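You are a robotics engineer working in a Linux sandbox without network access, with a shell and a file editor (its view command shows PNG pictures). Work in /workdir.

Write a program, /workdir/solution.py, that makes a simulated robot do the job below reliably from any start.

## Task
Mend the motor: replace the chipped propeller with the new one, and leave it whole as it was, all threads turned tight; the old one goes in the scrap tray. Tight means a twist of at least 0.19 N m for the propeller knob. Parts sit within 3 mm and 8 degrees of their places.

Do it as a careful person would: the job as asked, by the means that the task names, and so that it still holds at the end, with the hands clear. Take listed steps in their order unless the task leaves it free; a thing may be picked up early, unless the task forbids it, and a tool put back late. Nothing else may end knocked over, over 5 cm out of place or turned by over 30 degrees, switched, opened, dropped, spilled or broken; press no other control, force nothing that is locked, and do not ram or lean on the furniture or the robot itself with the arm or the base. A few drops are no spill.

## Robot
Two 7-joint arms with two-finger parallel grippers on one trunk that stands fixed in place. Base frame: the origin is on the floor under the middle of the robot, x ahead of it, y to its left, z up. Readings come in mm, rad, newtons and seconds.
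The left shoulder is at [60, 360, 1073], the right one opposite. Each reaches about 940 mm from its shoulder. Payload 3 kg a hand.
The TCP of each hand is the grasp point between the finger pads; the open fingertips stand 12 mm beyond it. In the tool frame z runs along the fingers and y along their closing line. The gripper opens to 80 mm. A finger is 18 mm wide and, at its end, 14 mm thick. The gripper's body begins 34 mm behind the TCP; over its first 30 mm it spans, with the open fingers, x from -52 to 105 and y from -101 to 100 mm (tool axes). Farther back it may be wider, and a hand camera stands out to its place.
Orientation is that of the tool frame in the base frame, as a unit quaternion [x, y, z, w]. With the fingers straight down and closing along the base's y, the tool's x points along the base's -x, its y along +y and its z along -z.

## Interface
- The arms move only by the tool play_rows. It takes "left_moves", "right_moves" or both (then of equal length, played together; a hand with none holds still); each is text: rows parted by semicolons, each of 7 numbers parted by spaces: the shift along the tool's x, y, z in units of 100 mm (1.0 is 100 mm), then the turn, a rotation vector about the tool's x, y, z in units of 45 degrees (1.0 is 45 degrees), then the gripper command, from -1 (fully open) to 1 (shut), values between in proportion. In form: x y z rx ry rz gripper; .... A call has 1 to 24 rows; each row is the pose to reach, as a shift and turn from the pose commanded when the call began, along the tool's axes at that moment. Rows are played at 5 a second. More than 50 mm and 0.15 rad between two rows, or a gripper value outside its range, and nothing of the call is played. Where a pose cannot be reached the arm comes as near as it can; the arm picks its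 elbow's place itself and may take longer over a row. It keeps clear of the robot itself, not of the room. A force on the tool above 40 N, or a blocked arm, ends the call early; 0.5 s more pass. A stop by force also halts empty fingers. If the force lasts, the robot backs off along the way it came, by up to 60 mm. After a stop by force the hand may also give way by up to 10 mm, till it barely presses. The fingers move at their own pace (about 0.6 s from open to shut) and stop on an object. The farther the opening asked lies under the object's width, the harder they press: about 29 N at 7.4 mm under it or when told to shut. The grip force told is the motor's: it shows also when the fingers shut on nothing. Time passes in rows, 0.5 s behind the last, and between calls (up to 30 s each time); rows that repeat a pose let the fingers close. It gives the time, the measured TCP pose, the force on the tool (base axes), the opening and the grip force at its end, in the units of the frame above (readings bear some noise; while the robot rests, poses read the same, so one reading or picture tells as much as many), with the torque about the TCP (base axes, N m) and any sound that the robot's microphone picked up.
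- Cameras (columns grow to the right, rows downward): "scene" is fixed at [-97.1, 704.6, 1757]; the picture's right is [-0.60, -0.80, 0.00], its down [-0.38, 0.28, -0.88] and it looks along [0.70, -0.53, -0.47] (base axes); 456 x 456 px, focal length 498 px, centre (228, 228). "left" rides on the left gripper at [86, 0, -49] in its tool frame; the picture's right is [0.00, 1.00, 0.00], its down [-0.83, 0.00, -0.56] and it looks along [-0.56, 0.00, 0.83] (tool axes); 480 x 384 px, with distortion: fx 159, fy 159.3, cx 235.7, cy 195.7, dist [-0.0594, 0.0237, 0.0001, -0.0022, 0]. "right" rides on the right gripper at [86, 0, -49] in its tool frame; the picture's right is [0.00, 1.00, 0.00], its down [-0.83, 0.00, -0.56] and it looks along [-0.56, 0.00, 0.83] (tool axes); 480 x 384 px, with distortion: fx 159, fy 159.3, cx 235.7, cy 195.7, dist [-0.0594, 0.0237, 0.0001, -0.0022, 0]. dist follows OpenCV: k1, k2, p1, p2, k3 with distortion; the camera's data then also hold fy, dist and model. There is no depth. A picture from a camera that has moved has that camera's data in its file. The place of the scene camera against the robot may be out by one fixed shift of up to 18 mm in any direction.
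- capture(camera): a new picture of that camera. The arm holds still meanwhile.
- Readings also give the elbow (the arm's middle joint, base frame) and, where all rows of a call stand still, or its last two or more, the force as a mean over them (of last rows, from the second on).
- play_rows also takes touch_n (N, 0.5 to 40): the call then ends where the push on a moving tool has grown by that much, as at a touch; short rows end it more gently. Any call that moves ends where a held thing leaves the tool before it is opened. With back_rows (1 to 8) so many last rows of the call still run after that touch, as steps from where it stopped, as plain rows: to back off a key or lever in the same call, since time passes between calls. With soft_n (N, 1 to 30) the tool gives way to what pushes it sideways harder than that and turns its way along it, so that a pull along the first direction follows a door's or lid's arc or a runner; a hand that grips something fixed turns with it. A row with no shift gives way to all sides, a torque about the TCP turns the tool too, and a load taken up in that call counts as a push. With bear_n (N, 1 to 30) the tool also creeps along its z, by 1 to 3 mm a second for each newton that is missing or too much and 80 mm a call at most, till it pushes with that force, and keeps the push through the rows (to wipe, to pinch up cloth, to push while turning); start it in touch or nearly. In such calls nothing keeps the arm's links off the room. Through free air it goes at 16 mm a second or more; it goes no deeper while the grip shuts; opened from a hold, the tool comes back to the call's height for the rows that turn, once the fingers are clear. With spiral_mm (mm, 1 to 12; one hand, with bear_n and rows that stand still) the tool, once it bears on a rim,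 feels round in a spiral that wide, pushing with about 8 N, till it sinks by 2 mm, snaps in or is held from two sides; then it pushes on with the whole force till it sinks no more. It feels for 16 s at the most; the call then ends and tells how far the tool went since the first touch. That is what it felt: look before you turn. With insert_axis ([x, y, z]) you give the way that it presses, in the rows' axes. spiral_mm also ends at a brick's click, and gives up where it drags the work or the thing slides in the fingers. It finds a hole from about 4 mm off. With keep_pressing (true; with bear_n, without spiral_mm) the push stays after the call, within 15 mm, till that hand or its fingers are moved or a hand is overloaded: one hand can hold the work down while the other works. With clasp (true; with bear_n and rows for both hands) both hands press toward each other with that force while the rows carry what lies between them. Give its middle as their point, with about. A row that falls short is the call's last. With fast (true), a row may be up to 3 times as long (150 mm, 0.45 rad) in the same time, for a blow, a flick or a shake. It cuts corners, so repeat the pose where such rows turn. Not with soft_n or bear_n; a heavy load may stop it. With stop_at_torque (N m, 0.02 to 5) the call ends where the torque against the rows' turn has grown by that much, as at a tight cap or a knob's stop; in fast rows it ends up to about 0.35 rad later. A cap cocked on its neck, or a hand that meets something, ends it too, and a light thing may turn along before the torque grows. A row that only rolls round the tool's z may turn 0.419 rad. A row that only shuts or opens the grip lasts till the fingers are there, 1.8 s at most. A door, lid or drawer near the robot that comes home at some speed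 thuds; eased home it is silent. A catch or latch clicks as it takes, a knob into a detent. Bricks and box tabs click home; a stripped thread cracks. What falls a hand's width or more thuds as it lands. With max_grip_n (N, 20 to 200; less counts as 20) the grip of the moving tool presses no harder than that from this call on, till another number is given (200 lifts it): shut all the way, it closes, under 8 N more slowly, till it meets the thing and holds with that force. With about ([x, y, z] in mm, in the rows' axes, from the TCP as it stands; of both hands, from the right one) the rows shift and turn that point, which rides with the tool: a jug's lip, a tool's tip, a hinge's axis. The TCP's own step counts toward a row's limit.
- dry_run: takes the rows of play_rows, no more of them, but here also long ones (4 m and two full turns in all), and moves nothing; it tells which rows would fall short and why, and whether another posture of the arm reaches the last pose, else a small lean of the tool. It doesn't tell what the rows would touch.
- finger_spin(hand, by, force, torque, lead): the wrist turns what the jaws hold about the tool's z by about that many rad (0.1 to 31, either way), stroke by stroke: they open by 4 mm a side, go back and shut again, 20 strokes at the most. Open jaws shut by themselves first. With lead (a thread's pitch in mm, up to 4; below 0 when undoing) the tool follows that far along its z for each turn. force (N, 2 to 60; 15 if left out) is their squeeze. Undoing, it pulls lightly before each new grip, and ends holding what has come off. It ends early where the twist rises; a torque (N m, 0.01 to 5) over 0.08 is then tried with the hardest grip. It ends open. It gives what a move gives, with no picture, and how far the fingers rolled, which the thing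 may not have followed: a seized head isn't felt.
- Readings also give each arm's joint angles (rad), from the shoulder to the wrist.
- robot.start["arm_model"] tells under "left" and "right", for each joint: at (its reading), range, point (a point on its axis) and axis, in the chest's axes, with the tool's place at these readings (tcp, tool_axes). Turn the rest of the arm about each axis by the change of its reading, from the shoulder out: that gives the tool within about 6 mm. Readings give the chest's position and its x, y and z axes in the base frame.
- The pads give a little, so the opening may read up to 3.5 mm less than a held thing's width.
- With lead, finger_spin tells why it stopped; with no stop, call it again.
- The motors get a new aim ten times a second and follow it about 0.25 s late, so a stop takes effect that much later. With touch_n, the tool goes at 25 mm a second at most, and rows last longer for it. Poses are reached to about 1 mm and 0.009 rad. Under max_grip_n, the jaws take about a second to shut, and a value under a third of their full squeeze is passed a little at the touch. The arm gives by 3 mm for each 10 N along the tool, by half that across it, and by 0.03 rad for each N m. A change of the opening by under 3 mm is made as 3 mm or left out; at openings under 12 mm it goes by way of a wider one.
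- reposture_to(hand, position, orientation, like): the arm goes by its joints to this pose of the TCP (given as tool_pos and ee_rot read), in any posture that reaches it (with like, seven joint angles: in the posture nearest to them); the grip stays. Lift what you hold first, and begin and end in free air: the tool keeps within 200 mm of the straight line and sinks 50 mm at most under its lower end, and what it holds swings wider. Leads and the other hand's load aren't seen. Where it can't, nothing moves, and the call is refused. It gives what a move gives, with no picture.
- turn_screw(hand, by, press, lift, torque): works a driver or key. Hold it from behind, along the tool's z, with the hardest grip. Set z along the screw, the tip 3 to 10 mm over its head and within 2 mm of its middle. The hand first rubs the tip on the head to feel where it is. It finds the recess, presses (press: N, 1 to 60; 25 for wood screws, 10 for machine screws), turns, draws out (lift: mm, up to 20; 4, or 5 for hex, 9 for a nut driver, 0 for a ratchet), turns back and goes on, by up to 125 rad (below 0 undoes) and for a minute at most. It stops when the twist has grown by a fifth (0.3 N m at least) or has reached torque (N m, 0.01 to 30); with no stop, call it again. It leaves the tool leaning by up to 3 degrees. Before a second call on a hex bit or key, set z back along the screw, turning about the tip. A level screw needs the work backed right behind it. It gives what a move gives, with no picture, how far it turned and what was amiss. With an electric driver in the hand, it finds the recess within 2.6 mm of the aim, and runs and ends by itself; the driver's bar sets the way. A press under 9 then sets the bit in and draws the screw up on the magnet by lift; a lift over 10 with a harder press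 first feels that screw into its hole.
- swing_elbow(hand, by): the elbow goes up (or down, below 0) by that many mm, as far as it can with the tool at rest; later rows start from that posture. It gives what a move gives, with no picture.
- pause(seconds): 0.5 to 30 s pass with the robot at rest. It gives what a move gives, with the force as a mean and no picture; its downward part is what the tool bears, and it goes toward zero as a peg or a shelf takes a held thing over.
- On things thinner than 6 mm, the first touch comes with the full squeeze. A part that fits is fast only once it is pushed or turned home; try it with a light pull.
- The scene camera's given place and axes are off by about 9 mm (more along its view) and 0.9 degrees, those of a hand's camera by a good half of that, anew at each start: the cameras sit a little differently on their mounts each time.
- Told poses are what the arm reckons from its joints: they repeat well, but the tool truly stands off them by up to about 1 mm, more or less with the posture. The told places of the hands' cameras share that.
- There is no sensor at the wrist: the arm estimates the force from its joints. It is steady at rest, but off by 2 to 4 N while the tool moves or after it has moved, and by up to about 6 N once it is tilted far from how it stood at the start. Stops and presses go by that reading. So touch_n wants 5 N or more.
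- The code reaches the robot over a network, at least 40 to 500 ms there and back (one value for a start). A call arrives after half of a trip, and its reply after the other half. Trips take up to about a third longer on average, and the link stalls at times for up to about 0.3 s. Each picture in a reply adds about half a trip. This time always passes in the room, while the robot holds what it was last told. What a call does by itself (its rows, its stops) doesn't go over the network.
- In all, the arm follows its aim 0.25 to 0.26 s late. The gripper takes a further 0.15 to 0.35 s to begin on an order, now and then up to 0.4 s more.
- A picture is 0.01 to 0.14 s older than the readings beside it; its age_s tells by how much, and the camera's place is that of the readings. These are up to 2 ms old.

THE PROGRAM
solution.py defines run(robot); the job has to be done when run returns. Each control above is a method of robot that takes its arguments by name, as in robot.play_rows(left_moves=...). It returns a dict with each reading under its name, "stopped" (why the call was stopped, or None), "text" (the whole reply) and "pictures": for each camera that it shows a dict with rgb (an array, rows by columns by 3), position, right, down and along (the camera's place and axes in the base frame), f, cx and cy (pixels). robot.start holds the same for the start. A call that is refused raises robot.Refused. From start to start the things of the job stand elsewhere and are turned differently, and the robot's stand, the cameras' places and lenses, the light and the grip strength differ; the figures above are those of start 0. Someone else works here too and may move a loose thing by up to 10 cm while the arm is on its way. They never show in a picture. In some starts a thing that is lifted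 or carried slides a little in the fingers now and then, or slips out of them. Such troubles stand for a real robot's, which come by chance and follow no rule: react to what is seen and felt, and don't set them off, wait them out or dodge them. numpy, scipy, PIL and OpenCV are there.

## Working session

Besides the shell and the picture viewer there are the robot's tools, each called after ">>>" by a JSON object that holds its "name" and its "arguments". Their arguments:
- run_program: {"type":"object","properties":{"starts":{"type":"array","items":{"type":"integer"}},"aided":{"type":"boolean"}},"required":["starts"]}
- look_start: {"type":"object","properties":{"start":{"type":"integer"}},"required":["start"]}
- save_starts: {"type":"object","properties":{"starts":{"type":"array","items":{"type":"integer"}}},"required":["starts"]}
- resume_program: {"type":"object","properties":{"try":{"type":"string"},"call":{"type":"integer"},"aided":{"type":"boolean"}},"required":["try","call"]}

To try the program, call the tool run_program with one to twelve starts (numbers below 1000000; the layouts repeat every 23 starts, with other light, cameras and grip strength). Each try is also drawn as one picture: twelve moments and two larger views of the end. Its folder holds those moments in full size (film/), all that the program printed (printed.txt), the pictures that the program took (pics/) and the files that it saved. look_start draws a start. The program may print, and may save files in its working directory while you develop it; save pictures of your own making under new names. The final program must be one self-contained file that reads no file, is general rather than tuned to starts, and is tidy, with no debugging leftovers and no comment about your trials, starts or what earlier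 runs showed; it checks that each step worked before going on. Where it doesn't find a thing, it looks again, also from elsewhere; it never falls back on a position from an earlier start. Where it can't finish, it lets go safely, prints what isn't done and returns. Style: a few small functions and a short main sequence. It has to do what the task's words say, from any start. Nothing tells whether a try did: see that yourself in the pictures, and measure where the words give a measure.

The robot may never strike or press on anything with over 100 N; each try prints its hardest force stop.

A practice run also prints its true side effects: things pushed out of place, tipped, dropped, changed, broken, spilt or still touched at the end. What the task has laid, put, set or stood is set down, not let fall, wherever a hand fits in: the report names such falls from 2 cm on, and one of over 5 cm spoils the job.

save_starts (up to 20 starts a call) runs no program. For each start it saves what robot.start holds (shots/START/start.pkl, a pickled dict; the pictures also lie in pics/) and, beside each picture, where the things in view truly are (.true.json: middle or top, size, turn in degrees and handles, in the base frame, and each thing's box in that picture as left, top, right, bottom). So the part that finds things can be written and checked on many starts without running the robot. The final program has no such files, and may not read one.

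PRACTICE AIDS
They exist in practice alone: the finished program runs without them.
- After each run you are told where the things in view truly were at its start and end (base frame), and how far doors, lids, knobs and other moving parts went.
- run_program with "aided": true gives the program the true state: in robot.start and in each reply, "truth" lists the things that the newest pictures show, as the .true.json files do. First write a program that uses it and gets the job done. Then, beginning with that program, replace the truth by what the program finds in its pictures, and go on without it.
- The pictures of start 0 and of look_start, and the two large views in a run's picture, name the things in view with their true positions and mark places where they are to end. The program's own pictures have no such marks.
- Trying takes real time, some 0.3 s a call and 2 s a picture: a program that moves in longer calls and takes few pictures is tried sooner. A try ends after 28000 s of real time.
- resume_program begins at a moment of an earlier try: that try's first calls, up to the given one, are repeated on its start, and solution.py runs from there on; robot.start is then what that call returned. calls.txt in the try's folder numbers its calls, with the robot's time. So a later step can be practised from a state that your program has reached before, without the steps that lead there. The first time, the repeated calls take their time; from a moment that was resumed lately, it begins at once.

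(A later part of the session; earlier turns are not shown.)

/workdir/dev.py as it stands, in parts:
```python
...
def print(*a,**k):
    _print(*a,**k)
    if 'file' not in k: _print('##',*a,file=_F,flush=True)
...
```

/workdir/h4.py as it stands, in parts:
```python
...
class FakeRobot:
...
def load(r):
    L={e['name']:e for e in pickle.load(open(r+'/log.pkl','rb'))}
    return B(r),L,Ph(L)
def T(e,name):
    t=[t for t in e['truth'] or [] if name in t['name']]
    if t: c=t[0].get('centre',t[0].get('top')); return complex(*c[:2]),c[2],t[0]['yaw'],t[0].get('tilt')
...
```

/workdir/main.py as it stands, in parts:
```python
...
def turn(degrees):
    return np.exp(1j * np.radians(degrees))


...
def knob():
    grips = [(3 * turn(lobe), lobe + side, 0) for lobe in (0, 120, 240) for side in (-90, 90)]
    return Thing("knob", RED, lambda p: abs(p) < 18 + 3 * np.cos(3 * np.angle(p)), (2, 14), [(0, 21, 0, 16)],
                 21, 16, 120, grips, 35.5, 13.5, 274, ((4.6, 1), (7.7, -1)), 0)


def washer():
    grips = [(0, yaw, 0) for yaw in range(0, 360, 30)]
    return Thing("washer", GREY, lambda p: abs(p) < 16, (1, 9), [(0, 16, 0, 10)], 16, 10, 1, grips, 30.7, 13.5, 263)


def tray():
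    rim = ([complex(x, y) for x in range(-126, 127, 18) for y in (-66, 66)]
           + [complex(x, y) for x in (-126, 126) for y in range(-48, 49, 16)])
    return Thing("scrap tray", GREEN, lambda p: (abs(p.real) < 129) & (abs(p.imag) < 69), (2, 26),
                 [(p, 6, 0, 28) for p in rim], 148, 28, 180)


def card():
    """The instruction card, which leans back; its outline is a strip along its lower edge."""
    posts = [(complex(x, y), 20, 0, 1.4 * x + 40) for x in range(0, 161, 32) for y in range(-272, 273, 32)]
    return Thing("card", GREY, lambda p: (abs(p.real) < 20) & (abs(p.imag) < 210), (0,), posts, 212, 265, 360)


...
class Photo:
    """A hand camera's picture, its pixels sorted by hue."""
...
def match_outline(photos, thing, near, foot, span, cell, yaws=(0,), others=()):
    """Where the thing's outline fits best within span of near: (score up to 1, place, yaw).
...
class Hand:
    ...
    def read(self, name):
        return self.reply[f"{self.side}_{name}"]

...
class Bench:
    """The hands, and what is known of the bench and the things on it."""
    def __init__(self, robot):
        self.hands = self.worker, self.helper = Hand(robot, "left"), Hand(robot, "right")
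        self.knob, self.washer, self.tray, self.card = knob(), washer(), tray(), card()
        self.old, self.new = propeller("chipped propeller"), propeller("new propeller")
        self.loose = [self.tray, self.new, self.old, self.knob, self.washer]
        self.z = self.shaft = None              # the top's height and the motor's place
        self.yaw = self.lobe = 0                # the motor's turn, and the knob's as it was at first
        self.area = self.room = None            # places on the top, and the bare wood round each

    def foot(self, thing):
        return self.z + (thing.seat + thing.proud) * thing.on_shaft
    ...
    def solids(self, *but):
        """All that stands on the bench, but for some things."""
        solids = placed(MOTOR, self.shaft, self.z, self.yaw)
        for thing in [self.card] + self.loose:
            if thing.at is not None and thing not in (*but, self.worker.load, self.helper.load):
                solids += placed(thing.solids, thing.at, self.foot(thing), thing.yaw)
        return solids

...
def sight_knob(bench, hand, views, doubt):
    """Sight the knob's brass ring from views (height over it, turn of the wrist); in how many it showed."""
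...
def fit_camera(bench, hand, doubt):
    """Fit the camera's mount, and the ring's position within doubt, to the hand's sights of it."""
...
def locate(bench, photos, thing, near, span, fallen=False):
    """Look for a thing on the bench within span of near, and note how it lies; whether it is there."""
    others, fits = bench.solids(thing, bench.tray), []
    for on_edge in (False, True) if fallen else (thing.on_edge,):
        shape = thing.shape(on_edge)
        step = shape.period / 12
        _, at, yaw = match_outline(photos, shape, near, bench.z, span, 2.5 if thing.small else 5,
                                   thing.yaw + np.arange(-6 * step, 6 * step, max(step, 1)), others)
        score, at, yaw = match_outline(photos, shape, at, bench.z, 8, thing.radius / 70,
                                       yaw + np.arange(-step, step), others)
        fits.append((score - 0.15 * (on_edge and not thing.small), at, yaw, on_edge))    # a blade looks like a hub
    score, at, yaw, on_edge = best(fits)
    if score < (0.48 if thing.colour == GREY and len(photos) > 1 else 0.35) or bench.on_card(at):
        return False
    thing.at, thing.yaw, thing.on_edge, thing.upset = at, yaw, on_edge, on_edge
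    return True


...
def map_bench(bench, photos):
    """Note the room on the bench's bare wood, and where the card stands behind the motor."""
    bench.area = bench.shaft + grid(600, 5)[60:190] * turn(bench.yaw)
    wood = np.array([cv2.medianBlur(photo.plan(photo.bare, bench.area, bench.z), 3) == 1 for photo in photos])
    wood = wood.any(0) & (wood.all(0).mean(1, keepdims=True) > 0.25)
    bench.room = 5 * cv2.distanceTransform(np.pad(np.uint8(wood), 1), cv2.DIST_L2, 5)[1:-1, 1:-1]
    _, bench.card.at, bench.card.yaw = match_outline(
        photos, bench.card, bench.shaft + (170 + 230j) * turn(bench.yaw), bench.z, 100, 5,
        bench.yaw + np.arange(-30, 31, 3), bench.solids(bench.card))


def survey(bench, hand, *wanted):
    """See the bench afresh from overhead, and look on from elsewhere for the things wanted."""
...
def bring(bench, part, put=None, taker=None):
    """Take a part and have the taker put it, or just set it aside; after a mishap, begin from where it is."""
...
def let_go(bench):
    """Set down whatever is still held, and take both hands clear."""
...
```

```bash
cd /workdir && ls runs/042_start135/pics | grep png | tr '\n' ' '; echo; grep -n capture runs/042_start135/calls.txt | awk '{printf "%s@%s ", $1,$2}' | sed 's/[0-9]*://g'
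```

```text
000_left.png 000_right.png 000_scene.png 003_left.png 004_right.png 008_left.png 011_left.png 014_left.png 016_left.png 018_left.png 025_right.png 028_right.png 030_right.png 033_right.png 042_right.png 045_right.png 049_right.png 051_right.png 054_right.png 056_right.png 110_right.png 117_right.png 119_right.png 125_left.png 130_left.png 145_right.png 150_right.png 156_right.png 159_right.png 161_right.png 163_right.png 165_right.png 168_right.png 170_right.png 180_right.png 183_right.png 185_right.png 187_right.png 189_right.png 192_right.png 194_right.png 206_right.png 208_right.png 210_right.png 212_right.png 214_right.png 216_right.png 219_right.png 233_left.png 236_left.png 238_left.png 240_left.png 242_left.png 244_left.png 246_left.png 257_left.png 259_left.png 261_left.png 263_left.png 266_left.png 268_left.png 270_left.png 281_left.png 283_left.png 286_left.png 288_left.png 290_left.png 292_left.png 294_left.png 
3@2.9 4@3.1 7@9.4 9@13.2 11@18.2 13@20.4 15@22.4 20@34.6 22@38.7 24@42.1 26@45.3 34@56.1 36@59.5 39@65.7 41@69.1 43@102.4 45@105.8 90@385.7 97@399.9 99@403.4 104@422.2 109@429.7 122@462.2 127@469.3 133@479.4 135@482.9 137@489.7 139@496.7 141@503.2 143@510.4 145@515.2 155@536.3 157@539.8 159@547.6 161@554.9 163@562.3 165@570.2 167@575.4 178@600.3 180@603.0 182@609.7 184@616.1 186@622.7 188@630.0 190@634.6 204@667.0 206@669.6 208@676.9 210@684.1 212@691.5 214@698.7 216@703.2 226@722.9 228@726.1 230@734.2 232@741.2 234@748.1 236@755.7 238@760.2 249@781.1 251@784.5 253@792.6 255@799.4 257@806.4 259@814.2 261@823.5 
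```

```bash
cd /workdir && python3 - <<'E'
import cv2,numpy as np,json
n=['156_right','159_right','168_right','170_right','192_right','194_right','216_right','219_right','244_left','246_left','268_left','270_left']
ims=[]
for k in n:
    im=cv2.imread(f'runs/042_start135/pics/{k}.png')[:310]
    j=json.load(open(f'runs/042_start135/pics/{k}.json'))
    cv2.putText(im,k+' '+str([round(v) for v in j['position']]),(5,15),0,0.5,(0,255,255),1)
    ims.append(im)
cv2.imwrite('v/f135.png',np.vstack([np.hstack(ims[i:i+4]) for i in (0,4,8)]))
E
```

```text
(no output)
```

View /workdir/v/f135.png

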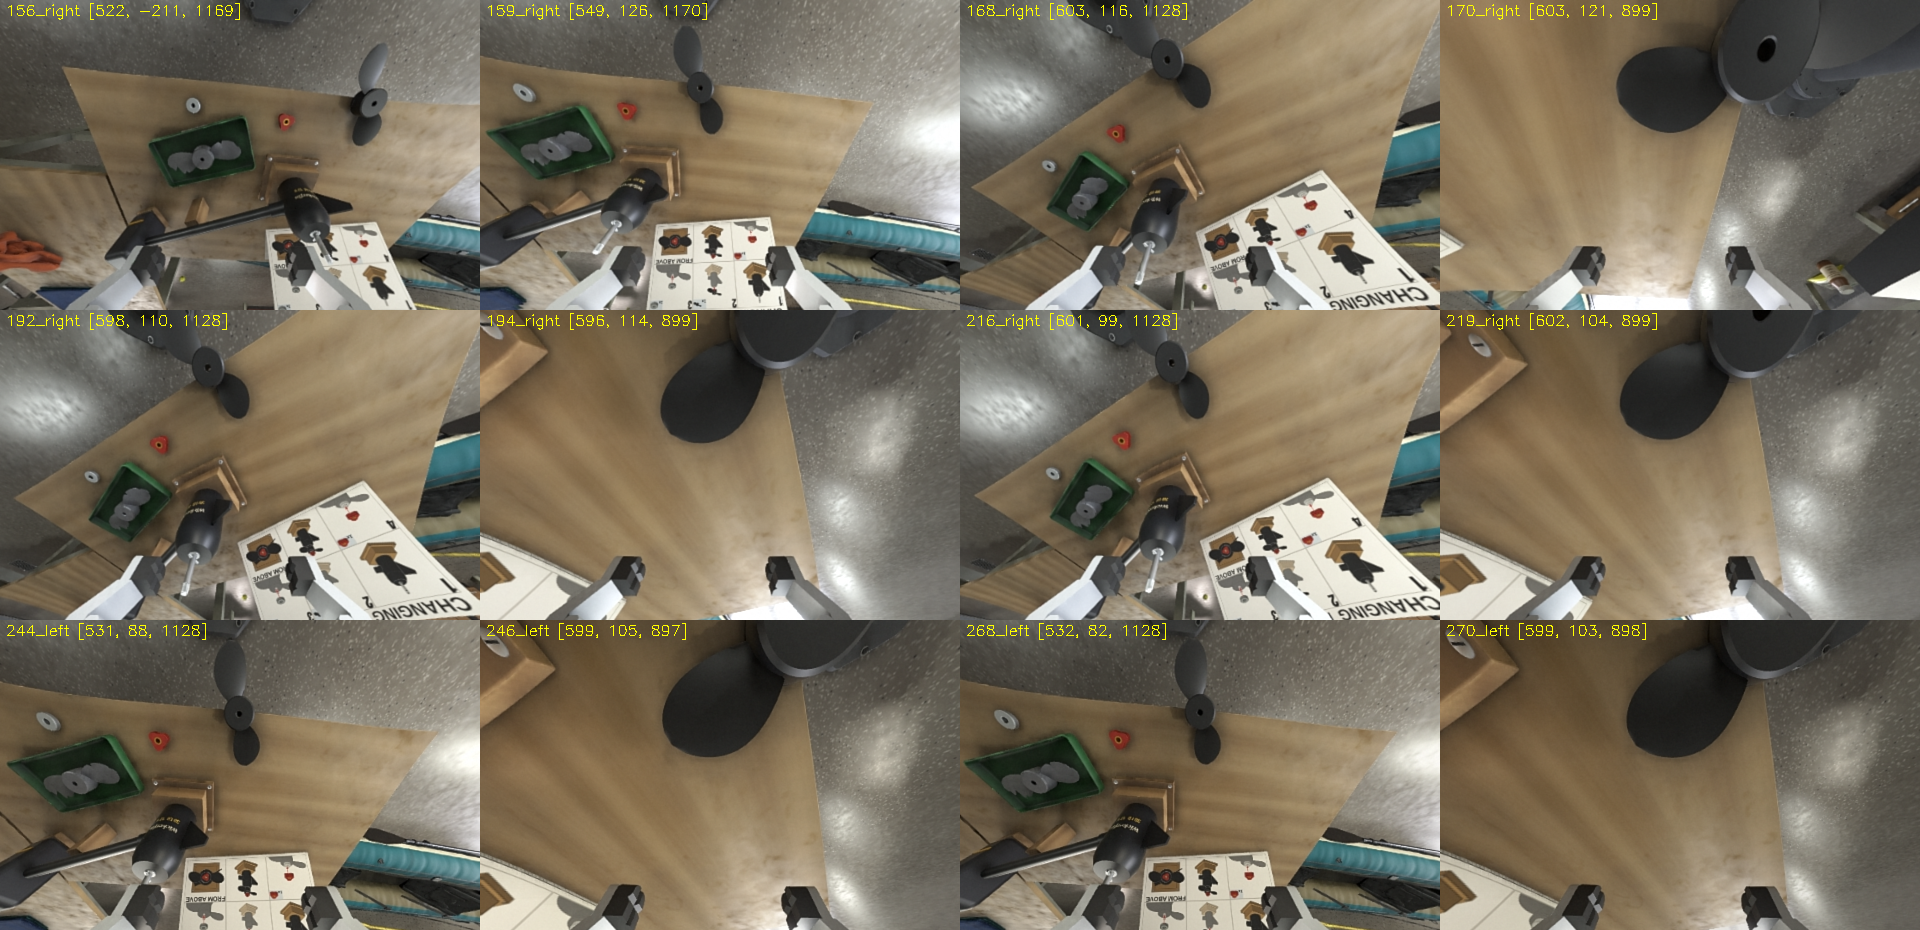

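```bash
cd /workdir && cat h4.py | head -30; cat runs/042_start135/pics/168_right.json | tr -d ' \n' | cut -c1-500; python3 - <<'E'
s=open('main.py').read()
def rep(a,b):
    global s
    assert s.count(a)==1,a
    s=s.replace(a,b)
rep('''        self.area = self.room = None            # places on the top, and the bare wood round each
''','''        self.area = self.room = None            # places on the top, and the bare wood round each
        self.floor = []                         # discs along the top's front edge, which cover the grey floor
''')
rep("others, fits = bench.solids(thing, bench.tray), []","others, fits = bench.solids(thing, bench.tray) + bench.floor, []")
rep('''    _, bench.card.at, bench.card.yaw = match_outline(
''','''    bench.floor = [(at - 150 * turn(bench.yaw), 150, bench.z, bench.z) for at in bench.area[wood.any(1).argmax(), ::6]]
    _, bench.card.at, bench.card.yaw = match_outline(
''')
rep("Note the room on the bench's bare wood, and where the card stands behind the motor.","Note the room on the bench's bare wood, its front edge, and where the card stands behind the motor.")
open('main.py','w').write(s)
E
```

```text
import pickle,sys,time,re,glob
from main import *
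import main
class FakeRobot:
    def __init__(s,n): s.start=pickle.load(open(f'shots/{n%23}/start.pkl','rb'))
def B(r):
    b=Bench(FakeRobot(int(r.split('start')[1]))); d=pickle.load(open(r+'/bench.pkl','rb'))
    b.z,b.shaft,b.yaw,b.area,b.room=[d[k] for k in 'z shaft yaw area room'.split()]
    if d['worker']=='right': b.worker,b.helper=b.helper,b.worker
    for p in (b.knob,b.washer,b.old): p.at,p.on_shaft=b.shaft,True
    b.old.yaw=b.yaw-90
    return b
class Ph(dict):
    def __init__(s,L): s.L=L
    def __missing__(s,k):
        e=s.L[str(k)]; s[k]=Photo(e['pic'],e['mount'],e['rep'][e['side']+'_grasp_force']>8 and e['rep'][e['side']+'_width']>45); return s[k]
def load(r):
    L={e['name']:e for e in pickle.load(open(r+'/log.pkl','rb'))}
    return B(r),L,Ph(L)
def T(e,name):
    t=[t for t in e['truth'] or [] if name in t['name']]
    if t: c=t[0].get('centre',t[0].get('top')); return complex(*c[:2]),c[2],t[0]['yaw'],t[0].get('tilt')
_mo=main.match_outline; S=[]
def mo(*a,**k):
    r=_mo(*a,**k); S.append(r); return r
main.match_outline=mo
def why(b,hand,pose,rise=0,but=None):
    A=np.array(hand.balls(pose)).T; So=b.solids(but)
    r=sorted((np.hypot(max(abs(a[0]-s[0])-s[1],0),max(a[1].real-s[3],s[2]-a[1].real-rise,0))-a[2].real,i,j) for i,a in enumerate(A) for j,s in enumerate(So))[0]
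    s=So[r[2]]; return round(r[0],1),(WRIST+GRIPPER+['load']*6)[r[1]],np.round((s[0]-b.shaft)/turn(b.yaw)),s[1],round(s[2]-b.z),round(s[3]-b.z)
{"position":[602.9,116.4,1128.2],"right":[0.5001,0.866,-0.0076],"down":[0.7175,-0.4094,0.5636],"along":[0.4849,-0.2873,-0.826],"f":159.0,"cx":235.7,"cy":195.7,"fy":159.3,"dist":[-0.0594,0.0237,0.0001,-0.0022,0],"model":"radial","age_s":0.022}
```

```bash
cd /workdir && diff main_v10.py main.py; cmp solution.py main_v10.py && echo "solution = v10"
cat > s9.py <<'E'
from h4 import *
import json
def pic(k):
    j=json.load(open(f'runs/042_start135/pics/{k}.json')); j['rgb']=cv2.imread(f'runs/042_start135/pics/{k}.png')[...,::-1]
    return Photo(j,np.zeros(6),False)
sets=[(['156_right','159_right','161_right','163_right','165_right'],'168_right'),(['180_right','183_right','185_right','187_right','189_right'],'192_right'),(['206_right','208_right','210_right','212_right','214_right'],'216_right'),(['233_left','236_left','238_left','240_left','242_left'],'244_left'),(['257_left','259_left','261_left','263_left','266_left'],'268_left'),(['281_left','283_left','286_left','288_left','290_left','292_left','294_left'],None)]
for ks,kd in sets:
  for mask in (0,1):
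    b=Bench(FakeRobot(135)); b.z,b.shaft,b.yaw=740,751-53j,-5
    b.tray.at,b.tray.yaw=668-293j,-77; b.old.at,b.old.yaw=671-293j,-72; b.knob.at=583-85j; b.washer.at=550-307j
    ph=[pic(k) for k in ks]; map_bench(b,ph[:2])
    if not mask: b.floor=[]
    o=f'{ks[0]} mask{mask}'
    for n in range(2,len(ph)+1):
        del S[:]; r=locate(b,ph[:n],b.new,b.shaft,600,True)
        if r or n==len(ph): o+=f' n{n} {r} '+str([(round(float(s[0]),2),complex(np.round(s[1])),round(s[2])) for s in S[1::2]]); break
    if kd:
        del S[:]; r=locate(b,[pic(kd)],b.new,b.new.at,102,True); o+=' | '+str([(round(float(s[0]),2),complex(np.round(s[1])),round(s[2])) for s in S[1::2]])+f' edge={b.new.on_edge}'
    print(o)
E
python3 s9.py
```

```text
497a498
>         self.floor = []                         # discs along the top's front edge, which cover the grey floor
642c643
<     others, fits = bench.solids(thing, bench.tray), []
---
>     others, fits = bench.solids(thing, bench.tray) + bench.floor, []
705c706
<     """Note the room on the bench's bare wood, and where the card stands behind the motor."""
---
>     """Note the room on the bench's bare wood, its front edge, and where the card stands behind the motor."""
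709a711
>     bench.floor = [(at - 150 * turn(bench.yaw), 150, bench.z, bench.z) for at in bench.area[wood.any(1).argmax(), ::6]]
solution = v10
156_right mask0 n5 True [(0.46, (556+61j), 45), (0.65, (603+111j), -45)] | [(0.36, (580+108j), 22), (0.58, (601+116j), -45)] edge=True
156_right mask1 n2 True [(0.64, (535+99j), 16), (0.58, (601+116j), -45)] | [(0.75, (535+93j), 23), (0.72, (597+116j), 3)] edge=False
180_right mask0 n5 True [(0.44, (555+52j), 48), (0.65, (598+103j), -45)] | [(0.36, (532+95j), 12), (0.58, (595+110j), -45)] edge=True
180_right mask1 n2 True [(0.65, (531+84j), 24), (0.59, (595+107j), -45)] | [(0.73, (527+90j), 19), (0.74, (591+107j), -5)] edge=False
206_right mask0 n5 True [(0.44, (557+43j), 47), (0.66, (601+92j), -45)] | [(0.41, (534+93j), 5), (0.6, (597+97j), -45)] edge=True
206_right mask1 n2 True [(0.65, (534+89j), 8), (0.6, (598+96j), -45)] | [(0.74, (529+89j), 10), (0.74, (594+96j), -12)] edge=False
233_left mask0 n5 True [(0.6, (533+86j), 21), (0.62, (602+109j), -45)] | [(0.37, (591+104j), 12), (0.56, (598+105j), 53)] edge=True
233_left mask1 n2 True [(0.57, (540+93j), 24), (0.57, (603+111j), -45)] | [(0.78, (536+91j), 18), (0.69, (600+106j), -6)] edge=False
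257_left mask0 n5 True [(0.6, (533+85j), 23), (0.61, (601+109j), -45)] | [(0.37, (590+103j), 12), (0.57, (602+106j), -8)] edge=True
257_left mask1 n2 True [(0.57, (540+93j), 24), (0.57, (601+112j), -45)] | [(0.78, (536+91j), 19), (0.69, (598+106j), -6)] edge=False
281_left mask0 n7 False [(0.32, (613-603j), -2), (0.48, (692-297j), -58)]
281_left mask1 n7 False [(0.32, (613-603j), -2), (0.48, (692-297j), -58)]
```

```bash
cd /workdir && cat > s10.py <<'E'
from h4 import *
from multiprocessing import Pool
import os
cv2.setNumThreads(1)
def one(r):
    b,L,P=load(r); out=[]
    groups=[]; prev=None
    for k,e in L.items():
        if 'lookouts' in e['who']:
            if prev!='lo': groups.append([[],[]])
            groups[-1][0].append(k); prev='lo'
        elif 'look_down' in e['who'] and groups: groups[-1][1].append(k); prev='ld'
        else: prev=None
    for gi,(ks,kd) in enumerate(groups):
        if gi and not kd: continue
        ks=ks[:7]; ph=[P[k] for k in ks]; tr={}
        for t,n in ((b.tray,'tray'),(b.new,'new prop'),(b.old,'chipped'),(b.knob,'knob'),(b.washer,'washer')):
            x=[T(L[k],n) for k in ks+kd if T(L[k],n)]; tr[t]=x[-1] if x else None
        def reset():
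            for t,x in tr.items():
                t.on_edge=False; t.at,t.yaw,t.on_shaft=(x[0],x[2],x[1]>900) if x and x[1]>500 else (None,0,False)
        reset(); map_bench(b,ph[:2]); floor=b.floor
        edge=((floor[0][0]-b.shaft)/turn(b.yaw)).real+150
        for t,x in tr.items():
            if not x or x[1]>900 or (gi and t in (b.tray,b.old)): continue
            d=((x[0]-b.shaft)/turn(b.yaw)).real-edge
            if d>(200 if not t.small else 110) : continue
            res=[]
            for mask in (0,1):
                reset(); b.floor=floor if mask else []; t.yaw=0; fallen=bool(kd) and t is not b.tray
                for n in range(2,len(ph)+1):
                    del S[:]; ok=locate(b,ph[:n],t,b.shaft,600,fallen)
                    if ok: break
                if ok and kd and abs(complex(*L[kd[0]]['pic']['position'][:2])-x[0])<60: locate(b,[P[kd[0]]],t,t.at,t.radius,fallen)
                good=(not ok) if x[1]<500 else ok and abs(t.at-x[0])<16 and bool(t.on_edge)==(45<(x[3] or 0)<135)
                res.append((bool(good),n,round(abs(t.at-x[0])) if ok else None,[round(float(s[0]),2) for s in S[1::2]]))
            out.append((r[5:],ks[0],t.name,round(d),x[3],res))
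    return out
if __name__=='__main__':
    R=[r for r in sorted(glob.glob('runs/022_*')+glob.glob('runs/03[2-9]_*')+glob.glob('runs/040_*')) if os.path.exists(r+'/log.pkl')]
    with Pool(4) as p: O=sum(p.map(one,R[::-1],1),[])
    print(len(O),[sum(o[5][m][0] for o in O) for m in (0,1)])
    for o in O:
        if o[5][0][0]!=o[5][1][0] or not o[5][1][0]: print(o)
E
OMP_NUM_THREADS=1 timeout 570 python3 s10.py 2>&1 | tail -30 | cut -c1-220
```

```text
(no output)
```

```bash
cd /workdir && pkill -f s10.py; nproc; python3 - <<'E'
s=open('s10.py').read()
s=s.replace("    with Pool(4) as p: O=sum(p.map(one,R[::-1],1),[])\n","    O=[]\n    with Pool(4) as p:\n        for i,o in enumerate(p.imap_unordered(one,R)): O+=o; print(i,len(R),len(O),file=sys.stderr,flush=True); pickle.dump(O,open('v/O10.pkl','wb'))\n")
s=s.replace("enumerate(groups):","enumerate(groups[:24 if '038' in r else 8]):")
open('sA.py','w').write(s)
E
echo ok
```

```text
2
ok
```

```bash
cd /workdir && ls sA.py && OMP_NUM_THREADS=1 OPENBLAS_NUM_THREADS=1 python3 sA.py 2>v/sA.err | cut -c1-220; tail -3 v/sA.err
```

```text
sA.py
Still running in the background as job /tmp/bash_jobs.1000/3ed557a79a7e (pid 10456).
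```

```bash
cd /workdir && tail -2 v/sA.err
```

```text
50 53 115
51 53 124
```

```bash
cat /tmp/bash_jobs.1000/3ed557a79a7e/stdout | head -40
```

```text
sA.py
184 [184, 184]
50 53 115
51 53 124
52 53 184
```

```bash
cd /workdir && cp main.py main_v11.py && cat > sB.py <<'E'
from h4 import *
import json
def pic(k,m):
    j=json.load(open(f'runs/042_start135/pics/{k}.json')); j['rgb']=cv2.imread(f'runs/042_start135/pics/{k}.png')[...,::-1]
    return Photo(j,m,False)
b=Bench(FakeRobot(135)); b.z,b.shaft,b.yaw=740,751-53j,-5
for h,ks in ((b.hands[1],[25,28,30,33,42,45,49,51]),(b.hands[0],[8,11,14,16,18])):
    it=iter(ks); h.move=lambda *a,**k:None; h.look=lambda: pic(f'{next(it):03d}_{h.side}',h.mount)
    keep=b.shaft,b.z
    n=sight_knob(b,h,[(70,0)]*len(ks),0.5)
    if h.side=='left': b.shaft,b.z=keep; fit_camera(b,h,(1,1,1))
    print(n,b.shaft,b.z,file=sys.stderr)
print(f'''

def run(robot):
    b = Bench(robot)
    b.worker, b.helper = b.helper, b.worker
    b.z, b.shaft, b.yaw, b.lobe = {float(b.z)}, {complex(b.shaft)}, -5.0, -95
    for h, m in zip(b.hands, {[h.mount.tolist() for h in b.hands]}): h.mount[:] = m
    b.tray.at, b.tray.yaw = 668-293j, -77
    b.old.at, b.old.yaw = 671-293j, -72
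    b.new.at, b.new.yaw = 786+149j, -128
    b.knob.at, b.washer.at = 583-85j, 550-307j
    b.new.fallen = True
    try:
        survey(b, b.worker, b.new)
        bring(b, b.new, fit_propeller)
        bring(b, b.washer, fit_washer)
        bring(b, b.knob, fit_knob)
        print("all done")
    except (Mishap, Stuck, robot.Refused) as trouble:
        print("Stopped", trouble)
    let_go(b)
''')
E
python3 sB.py > x7.py && cat main.py x7.py dev.py > solution.py && python3 -m py_compile solution.py && echo built
```

```text
built8 (750.7329072517264-52.632626667707356j) 739.8927093300267
5 (750.7329072517264-52.632626667707356j) 739.8927093300267
```

>>> {"name": "resume_program", "arguments": {"try": "042_start135", "call": 133, "aided": true}}

```text
start 135: the program ran to its end; ended at 972 s after 191 calls; force stops 0; side effects: none; picture: runs/043_start135/film.png
truly, at the start (base frame, mm): new propeller middle [786.0, 149.0, 760.0], turned -128.0 degrees; anode washer middle [751.0, -53.0, 1008.0], turned -95.0 degrees; propeller knob middle [751.0, -56.0, 1022.0], turned -95.0 degrees; chipped propeller middle [751.0, -53.0, 983.0], turned -95.0 degrees; scrap tray top [668.0, -293.0, 744.0], turned -77.0 degrees
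truly, at the end (base frame, mm): new propeller middle [751.0, -52.0, 983.0], turned -95.0 degrees; anode washer middle [750.0, -53.0, 1008.0], turned -65.0 degrees; propeller knob middle [748.0, -51.0, 1022.0], turned 144.0 degrees; chipped propeller middle [671.0, -293.0, 764.0], turned -72.0 degrees; scrap tray top [668.0, -293.0, 744.0], turned -77.0 degrees
Trying again: the washer slipped out of the fingers.
Trying again: the washer has slid in the fingers.
Trying again: the knob has slid in the fingers.
all done
```

```bash
cd /workdir && grep -e 'new propeller' runs/043_start135/trace.txt | head -7 | cut -c1-150; cp main.py solution.py && python3 -m py_compile solution.py; awk 'length>120' solution.py | wc -l; grep -c -i -e truth -e 'open(' -e pickle solution.py
```

```text
  > locate new propeller True n2 s600 [0.65, 0.57] (537.2,106.7) y-164.0 T[542.0, 99.0, 760.0] y-157.0 t0
  > locate new propeller True n1 s102 [0.76, 0.69] (538.6,98.8) y-157.0 T[542.0, 99.0, 760.0] y-157.0 t0
  > hover new propeller (538.6,98.8) y23 p0 gap 86
  > locate new propeller True n1 s0 [0.78] (546.6,100.7) y-155.0 T[542.0, 99.0, 760.0] y-157.0 t0
  > inspect new propeller True bore [0.76] (542.2,99.2) y-156.2 T[542.0, 99.0, 760.0] y-157.0 t0
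  > hover new propeller (542.2,99.2) y24 p0 gap 86
  > probe new propeller proud 0.9
0
0
```

>>> {"name": "run_program", "arguments": {"starts": [136,137,138,139,140,141,142,143,144,145,146,147], "aided": false}}

```text
start 136: the program ran to its end; ended at 797 s after 228 calls; force stops 0; side effects: none; picture: runs/044_start136/film.png
truly, at the start (base frame, mm): new propeller middle [726.0, 137.0, 760.0], turned 24.0 degrees; anode washer middle [713.0, -52.0, 1008.0], turned -93.0 degrees; propeller knob middle [713.0, -55.0, 1022.0], turned -93.0 degrees; chipped propeller middle [713.0, -52.0, 983.0], turned -93.0 degrees; scrap tray top [579.0, -276.0, 744.0], turned -90.0 degrees
truly, at the end (base frame, mm): new propeller middle [714.0, -52.0, 983.0], turned -94.0 degrees; anode washer middle [714.0, -52.0, 1008.0], turned -94.0 degrees; propeller knob middle [713.0, -55.0, 1022.0], turned -96.0 degrees; chipped propeller middle [582.0, -276.0, 764.0], turned -85.0 degrees; scrap tray top [579.0, -276.0, 744.0], turned -90.0 degrees
Done: find the things.
Done: take the knob off.
Done: take the washer off.
Done: scrap the chipped propeller.
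Done: fit the new propeller.
Done: put the washer back.
Done: screw the knob on tight.

start 137: the program ran to its end; ended at 1051 s after 371 calls; force stops 0; side effects: none; picture: runs/044_start137/film.png
truly, at the start (base frame, mm): new propeller middle [747.0, 359.0, 760.0], turned 4.0 degrees; anode washer middle [786.0, 150.0, 1008.0], turned -83.0 degrees; propeller knob middle [787.0, 147.0, 1022.0], turned -83.0 degrees; chipped propeller middle [786.0, 150.0, 983.0], turned -83.0 degrees; scrap tray top [777.0, -122.0, 744.0], turned -70.0 degrees
truly, at the end (base frame, mm): new propeller middle [787.0, 150.0, 983.0], turned -83.0 degrees; anode washer middle [787.0, 150.0, 1008.0], turned 157.0 degrees; propeller knob middle [789.0, 152.0, 1022.0], turned 35.0 degrees; chipped propeller middle [778.0, -122.0, 764.0], turned -66.0 degrees; scrap tray top [777.0, -122.0, 744.0], turned -70.0 degrees
Done: find the things.
Done: take the knob off.
Trying again: the washer slipped out of the fingers.
Done: take the washer off.
Trying again: the chipped propeller slipped out of the fingers.
Done: scrap the chipped propeller.
Done: fit the new propeller.
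Done: put the washer back.
Trying again: the knob has slid in the fingers.
Trying again: the knob slipped out of the fingers.
Done: screw the knob on tight.

start 138: the program ran to its end; ended at 841 s after 242 calls; force stops 0; side effects: none; picture: runs/044_start138/film.png
truly, at the start (base frame, mm): new propeller middle [773.0, 284.0, 760.0], turned 38.0 degrees; anode washer middle [764.0, 123.0, 1008.0], turned -83.0 degrees; propeller knob middle [764.0, 120.0, 1022.0], turned -83.0 degrees; chipped propeller middle [764.0, 123.0, 983.0], turned -83.0 degrees; scrap tray top [780.0, -214.0, 744.0], turned -69.0 degrees
truly, at the end (base frame, mm): new propeller middle [764.0, 123.0, 983.0], turned 97.0 degrees; anode washer middle [764.0, 123.0, 1008.0], turned -108.0 degrees; propeller knob middle [761.0, 124.0, 1022.0], turned 161.0 degrees; chipped propeller middle [779.0, -213.0, 764.0], turned -65.0 degrees; scrap tray top [780.0, -214.0, 744.0], turned -69.0 degrees
Done: find the things.
Done: take the knob off.
Done: take the washer off.
Done: scrap the chipped propeller.
Done: fit the new propeller.
Done: put the washer back.
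Done: screw the knob on tight.

start 139: the program ran to its end; ended at 399 s after 75 calls; force stops 0; side effects: prop knob on the floor; picture: runs/044_start139/film.png
truly, at the start (base frame, mm): new propeller middle [659.0, 391.0, 760.0], turned -100.0 degrees; anode washer middle [728.0, 70.0, 1008.0], turned -83.0 degrees; propeller knob middle [729.0, 67.0, 1022.0], turned -83.0 degrees; chipped propeller middle [728.0, 70.0, 983.0], turned -83.0 degrees; scrap tray top [709.0, -187.0, 744.0], turned -80.0 degrees
truly, at the end (base frame, mm): new propeller middle [659.0, 391.0, 760.0], turned -99.0 degrees; anode washer middle [728.0, 70.0, 1008.0], turned -83.0 degrees; chipped propeller middle [728.0, 70.0, 983.0], turned -83.0 degrees; scrap tray top [709.0, -187.0, 744.0], turned -80.0 degrees
Done: find the things.
Trying again: the knob slipped out of the fingers.
Stopped: the knob is not to be found. Not done: take the knob off, take the washer off, scrap the chipped propeller, fit the new propeller, put the washer back, screw the knob on tight.

start 140: the program ran to its end; ended at 736 s after 205 calls; force stops 0; side effects: none; picture: runs/044_start140/film.png
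truly, at the start (base frame, mm): new propeller middle [621.0, 119.0, 760.0], turned 169.0 degrees; anode washer middle [714.0, -58.0, 1008.0], turned -88.0 degrees; propeller knob middle [714.0, -61.0, 1022.0], turned -88.0 degrees; chipped propeller middle [714.0, -58.0, 983.0], turned -88.0 degrees; scrap tray top [711.0, -329.0, 744.0], turned -68.0 degrees
truly, at the end (base frame, mm): new propeller middle [714.0, -58.0, 983.0], turned -88.0 degrees; anode washer middle [714.0, -58.0, 1008.0], turned -148.0 degrees; propeller knob middle [716.0, -57.0, 1022.0], turned 30.0 degrees; chipped propeller middle [708.0, -342.0, 764.0], turned -63.0 degrees; scrap tray top [711.0, -329.0, 744.0], turned -68.0 degrees
Done: find the things.
Done: take the knob off.
Done: take the washer off.
Done: scrap the chipped propeller.
Done: fit the new propeller.
Done: put the washer back.
Done: screw the knob on tight.

start 141: the program ran to its end; ended at 727 s after 203 calls; force stops 1, the hardest at 42 N; side effects: none; picture: runs/044_start141/film.png
truly, at the start (base frame, mm): new propeller middle [592.0, 180.0, 760.0], turned 110.0 degrees; anode washer middle [679.0, -63.0, 1008.0], turned -97.0 degrees; propeller knob middle [679.0, -66.0, 1022.0], turned -97.0 degrees; chipped propeller middle [679.0, -63.0, 983.0], turned -97.0 degrees; scrap tray top [623.0, -357.0, 744.0], turned -113.0 degrees
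truly, at the end (base frame, mm): new propeller middle [679.0, -63.0, 983.0], turned 83.0 degrees; anode washer middle [679.0, -63.0, 1008.0], turned -128.0 degrees; propeller knob middle [677.0, -61.0, 1022.0], turned 142.0 degrees; chipped propeller middle [623.0, -358.0, 764.0], turned -109.0 degrees; scrap tray top [623.0, -357.0, 744.0], turned -113.0 degrees
Done: find the things.
Done: take the knob off.
Done: take the washer off.
Done: scrap the chipped propeller.
Done: fit the new propeller.
Done: put the washer back.
Done: screw the knob on tight.

start 142: the program ran to its end; ended at 1025 s after 318 calls; force stops 0; side effects: none; picture: runs/044_start142/film.png
truly, at the start (base frame, mm): new propeller middle [690.0, 300.0, 760.0], turned -157.0 degrees; anode washer middle [720.0, 86.0, 1008.0], turned -87.0 degrees; propeller knob middle [720.0, 83.0, 1022.0], turned -87.0 degrees; chipped propeller middle [720.0, 86.0, 983.0], turned -87.0 degrees; scrap tray top [622.0, -166.0, 744.0], turned -80.0 degrees
truly, at the end (base frame, mm): new propeller middle [720.0, 85.0, 983.0], turned -88.0 degrees; anode washer middle [720.0, 85.0, 1008.0], turned -88.0 degrees; propeller knob middle [722.0, 87.0, 1022.0], turned 33.0 degrees; chipped propeller middle [620.0, -166.0, 764.0], turned -77.0 degrees; scrap tray top [622.0, -166.0, 744.0], turned -80.0 degrees
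Done: find the things.
Done: take the knob off.
Done: take the washer off.
Done: scrap the chipped propeller.
Trying again: the new propeller has slid in the fingers.
Done: fit the new propeller.
Done: put the washer back.
Trying again: the knob slipped out of the fingers.
Trying again: the knob has slid in the fingers.
Trying again: the knob has slid in the fingers.
Done: screw the knob on tight.

start 143: the program ran to its end; ended at 810 s after 251 calls; force stops 0; side effects: none; picture: runs/044_start143/film.png
truly, at the start (base frame, mm): new propeller middle [742.0, 87.0, 760.0], turned 58.0 degrees; anode washer middle [693.0, -112.0, 1008.0], turned -91.0 degrees; propeller knob middle [693.0, -115.0, 1022.0], turned -91.0 degrees; chipped propeller middle [693.0, -112.0, 983.0], turned -91.0 degrees; scrap tray top [657.0, -434.0, 744.0], turned -107.0 degrees
truly, at the end (base frame, mm): new propeller middle [694.0, -112.0, 983.0], turned 89.0 degrees; anode washer middle [693.0, -112.0, 1008.0], turned -152.0 degrees; propeller knob middle [693.0, -115.0, 1022.0], turned -93.0 degrees; chipped propeller middle [652.0, -440.0, 764.0], turned -104.0 degrees; scrap tray top [657.0, -434.0, 744.0], turned -107.0 degrees
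Done: find the things.
Done: take the knob off.
Done: take the washer off.
Done: scrap the chipped propeller.
Trying again: the new propeller slipped out of the fingers.
Done: fit the new propeller.
Done: put the washer back.
Done: screw the knob on tight.

start 144: the program ran to its end; ended at 841 s after 246 calls; force stops 0; side effects: none; picture: runs/044_start144/film.png
truly, at the start (base frame, mm): new propeller middle [607.0, 139.0, 760.0], turned 175.0 degrees; anode washer middle [693.0, -18.0, 1008.0], turned -87.0 degrees; propeller knob middle [693.0, -21.0, 1022.0], turned -87.0 degrees; chipped propeller middle [693.0, -18.0, 983.0], turned -87.0 degrees; scrap tray top [642.0, -247.0, 744.0], turned -94.0 degrees
truly, at the end (base frame, mm): new propeller middle [693.0, -18.0, 983.0], turned -88.0 degrees; anode washer middle [693.0, -18.0, 1008.0], turned 122.0 degrees; propeller knob middle [695.0, -16.0, 1022.0], turned 30.0 degrees; chipped propeller middle [639.0, -249.0, 764.0], turned -90.0 degrees; scrap tray top [642.0, -247.0, 744.0], turned -94.0 degrees
Done: find the things.
Done: take the knob off.
Trying again: the washer slipped out of the fingers.
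Done: take the washer off.
Done: scrap the chipped propeller.
Trying again: the new propeller slipped out of the fingers.
Done: fit the new propeller.
Done: put the washer back.
Done: screw the knob on tight.

start 145: the program ran to its end; ended at 858 s after 250 calls; force stops 0; side effects: none; picture: runs/044_start145/film.png
truly, at the start (base frame, mm): new propeller middle [666.0, 226.0, 760.0], turned 11.0 degrees; anode washer middle [733.0, 50.0, 1008.0], turned -91.0 degrees; propeller knob middle [733.0, 47.0, 1022.0], turned -91.0 degrees; chipped propeller middle [733.0, 50.0, 983.0], turned -91.0 degrees; scrap tray top [671.0, -254.0, 744.0], turned -118.0 degrees
truly, at the end (base frame, mm): new propeller middle [733.0, 49.0, 983.0], turned 88.0 degrees; anode washer middle [733.0, 50.0, 1008.0], turned -122.0 degrees; propeller knob middle [736.0, 51.0, 1022.0], turned 28.0 degrees; chipped propeller middle [674.0, -255.0, 764.0], turned -113.0 degrees; scrap tray top [671.0, -254.0, 744.0], turned -118.0 degrees
Done: find the things.
Done: take the knob off.
Done: take the washer off.
Done: scrap the chipped propeller.
Done: fit the new propeller.
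Trying again: the washer has slid in the fingers.
Done: put the washer back.
Done: screw the knob on tight.

start 146: the program ran to its end; ended at 840 s after 226 calls; force stops 0; side effects: none; picture: runs/044_start146/film.png
truly, at the start (base frame, mm): new propeller middle [536.0, 385.0, 760.0], turned 134.0 degrees; anode washer middle [676.0, 90.0, 1008.0], turned -84.0 degrees; propeller knob middle [677.0, 87.0, 1022.0], turned -84.0 degrees; chipped propeller middle [676.0, 90.0, 983.0], turned -84.0 degrees; scrap tray top [629.0, -203.0, 744.0], turned -95.0 degrees
truly, at the end (base frame, mm): new propeller middle [677.0, 90.0, 983.0], turned 95.0 degrees; anode washer middle [676.0, 90.0, 1008.0], turned 156.0 degrees; propeller knob middle [679.0, 92.0, 1022.0], turned 36.0 degrees; chipped propeller middle [632.0, -205.0, 764.0], turned -90.0 degrees; scrap tray top [629.0, -203.0, 744.0], turned -95.0 degrees
Done: find the things.
Done: take the knob off.
Done: take the washer off.
Done: scrap the chipped propeller.
Done: fit the new propeller.
Done: put the washer back.
Done: screw the knob on tight.

start 147: the program ran to its end; ended at 847 s after 256 calls; force stops 0; side effects: none; picture: runs/044_start147/film.png
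truly, at the start (base frame, mm): new propeller middle [636.0, 269.0, 760.0], turned -6.0 degrees; anode washer middle [690.0, 90.0, 1008.0], turned -83.0 degrees; propeller knob middle [690.0, 87.0, 1022.0], turned -83.0 degrees; chipped propeller middle [690.0, 90.0, 983.0], turned -83.0 degrees; scrap tray top [696.0, -148.0, 744.0], turned -96.0 degrees
truly, at the end (base frame, mm): new propeller middle [670.0, 197.0, 760.0], turned 27.0 degrees; anode washer middle [545.0, 162.0, 745.0], turned 164.0 degrees; propeller knob middle [523.0, 226.0, 748.0], turned -5.0 degrees; chipped propeller middle [689.0, -154.0, 764.0], turned -93.0 degrees; scrap tray top [696.0, -148.0, 744.0], turned -96.0 degrees
Done: find the things.
Done: take the knob off.
Done: take the washer off.
Done: scrap the chipped propeller.
Trying again: the new propeller slipped out of the fingers.
Trying again: the left hand can't get at the new propeller.
Trying again: the left hand can't get at the new propeller.
Trying again: the right hand can't get at the new propeller.
Trying again: the right hand can't get at the new propeller.
Trying again: the left hand can't get at the new propeller.
Trying again: the right hand can't get at the new propeller.
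Trying again: the right hand can't get at the new propeller.
Trying again: the left hand can't get at the new propeller.
Trying again: the right hand can't get at the new propeller.
Trying again: the left hand can't get at the new propeller.
Trying again: the right hand can't get at the new propeller.
Trying again: the left hand can't get at the new propeller.
Trying again: the right hand can't get at the new propeller.
Trying again: the left hand can't get at the new propeller.
Trying again: the right hand can't get at the new propeller.
Stopped: too many tries with the new propeller. Not done: fit the new propeller, put the washer back, screw the knob on tight.
```

```bash
cd /workdir && cat s5.py; python3 - <<'E'
import cv2,numpy as np,json,glob,os
for r,sel in (('044_start147',None),('044_start139',None)):
    fs=sorted(glob.glob(f'runs/{r}/pics/*.png'))
    print(r,[(os.path.basename(f)[:5],[round(v) for v in json.load(open(f[:-3]+'json'))['position']]) for f in fs[18:32]])
E
```

```text
import sys,glob,re,pickle,numpy as np
def vec(l,pre=''): 
    m=re.search(pre+r'\[([-\d., ]*)\]',l); return m and np.array([float(v) for v in m[1].split(',')])
for r in sorted(sum((glob.glob(f'runs/{a}_*') for a in sys.argv[1:]),[])):
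    T=open(r+'/trace.txt').read().split('\n'); b=pickle.load(open(r+'/bench.pkl','rb'))
    def loc(p):
        q=(complex(p[0],p[1])-b['shaft'])*np.exp(-1j*np.radians(b['yaw'])); return f'{q.real:.0f},{q.imag:.0f},{p[2]-740:.0f}'
    for i,l in enumerate(T):
        if l.startswith('## Try') and 'slipped' in l:
            name=l.split('the ')[1].split(' slipped')[0]
            prev=[x for x in T[:i-1] if re.match(r'\d+ \S+ [lr] t',x)][-1]
            nxt=[x for x in T[i:] if x.startswith('  > locate '+name) or x.startswith('## Done')][0]
            q=vec(nxt,'T')
            print(r[5:8]+'/'+r.split('start')[1],name[0],loc(vec(prev)),'>',loc(vec(T[i-1])),'=',loc(q)+' '+nxt.split()[-1] if q is not None else 'shaft')
044_start147 [('056_l', [456, 243, 1168]), ('058_l', [496, -95, 1168]), ('125_r', [545, -103, 860]), ('130_r', [546, -101, 821]), ('136_r', [686, -236, 884]), ('145_r', [494, -93, 1169]), ('147_r', [442, 229, 1167]), ('154_l', [564, 326, 861]), ('159_l', [566, 318, 822]), ('166_l', [456, 244, 1168]), ('168_l', [496, -94, 1168]), ('170_l', [669, 201, 1128]), ('172_l', [456, 243, 1168]), ('174_l', [497, -94, 1167])]
044_start139 [('054_l', [496, 226, 1167]), ('056_l', [531, -113, 1166]), ('078_l', [497, 226, 1167]), ('080_l', [531, -113, 1168]), ('083_l', [385, 44, 1168]), ('085_l', [546, 442, 1168]), ('088_l', [692, 194, 1168]), ('090_l', [636, -2, 1168]), ('093_l', [409, -205, 1168])]
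```

```bash
cd /workdir && python3 - <<'E'
import cv2,numpy as np
ims=[cv2.imread(f'runs/{k}.png')[:310] for k in ('044_start147/pics/166_left','044_start147/pics/170_left','044_start139/pics/078_left')]
cv2.imwrite('v/f147.png',np.hstack(ims))
E
python3 s5.py 022 032 033 034 2>&1 | sort -k2,2 -s | head -90; ls runs | sed 's/_start.*//' | uniq -c | awk '{printf "%s:%s ",$2,$1}'
```

```text
022/55 c -19,-240,341 > -19,-239,211 = -52,-236,25 t1
034/85 c 0,-1,256 > -0,0,287 = -18,-244,24 t0
022/54 k 3,-0,299 > 3,-0,315 = shaft
022/60 k -149,-76,13 > -150,-76,52 = -147,-79,8 t0
032/67 k -165,-31,340 > -165,-31,193 = -250,302,-732 t180
033/80 k 3,0,340 > -84,168,340 = 154,339,14 t90
033/80 k 152,334,17 > 152,335,58 = 123,383,8 t180
033/80 k -131,183,52 > -131,183,109 = -71,94,18 t90
033/82 k -120,256,339 > -119,255,78 = -18,405,8 t0
033/82 k -21,400,53 > -21,400,339 = 47,496,18 t90
033/82 k -92,208,340 > -58,131,340 = -111,197,8 t0
034/80 k 3,1,339 > -69,137,340 = -221,378,29 t104
034/82 k -104,166,340 > -61,99,339 = 10,169,8 t180
034/84 k -135,150,15 > -135,150,56 = -134,149,8 t0
034/84 k -134,148,55 > -134,148,165 = -131,144,8 t0
034/86 k -93,275,340 > -45,134,339 = -69,126,8 t0
034/86 k -77,123,58 > -98,146,59 = -90,150,8 t0
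022/59 n 29,326,76 > 28,327,340 = -10,292,29 t88
033/74 n 44,201,73 > 44,201,340 = 128,155,20 t0
033/82 n 25,326,73 > 26,326,340 = 47,351,20 t0
034/90 n -165,150,71 > -165,151,250 = -481,122,-688 t36
022/54 w 0,-1,276 > 1,-1,312 = shaft
022/56 w -166,-75,13 > -166,-75,52 = -167,-75,5 t0
032/66 w -179,-270,338 > -180,-268,101 = -180,-270,330 t0
033/76 w -16,314,50 > -15,315,338 = 4,326,5 t0
034/67 w -0,0,340 > 25,-322,339 = 73,-216,5 t0
034/90 w 0,0,277 > 0,0,312 = 16,-436,5 t0
034/90 w 14,-420,340 > 15,-421,267 = 16,-436,5 t0
003:1 004:1 005:1 006:1 007:1 008:1 009:1 010:1 011:1 012:1 013:2 014:12 015:4 016:12 017:12 021:12 022:12 023:1 024:1 025:1 026:1 027:1 028:1 029:1 030:1 031:1 032:12 033:12 034:12 035:12 036:1 037:1 038:1 039:1 040:1 041:12 042:12 043:1 044:12 
```

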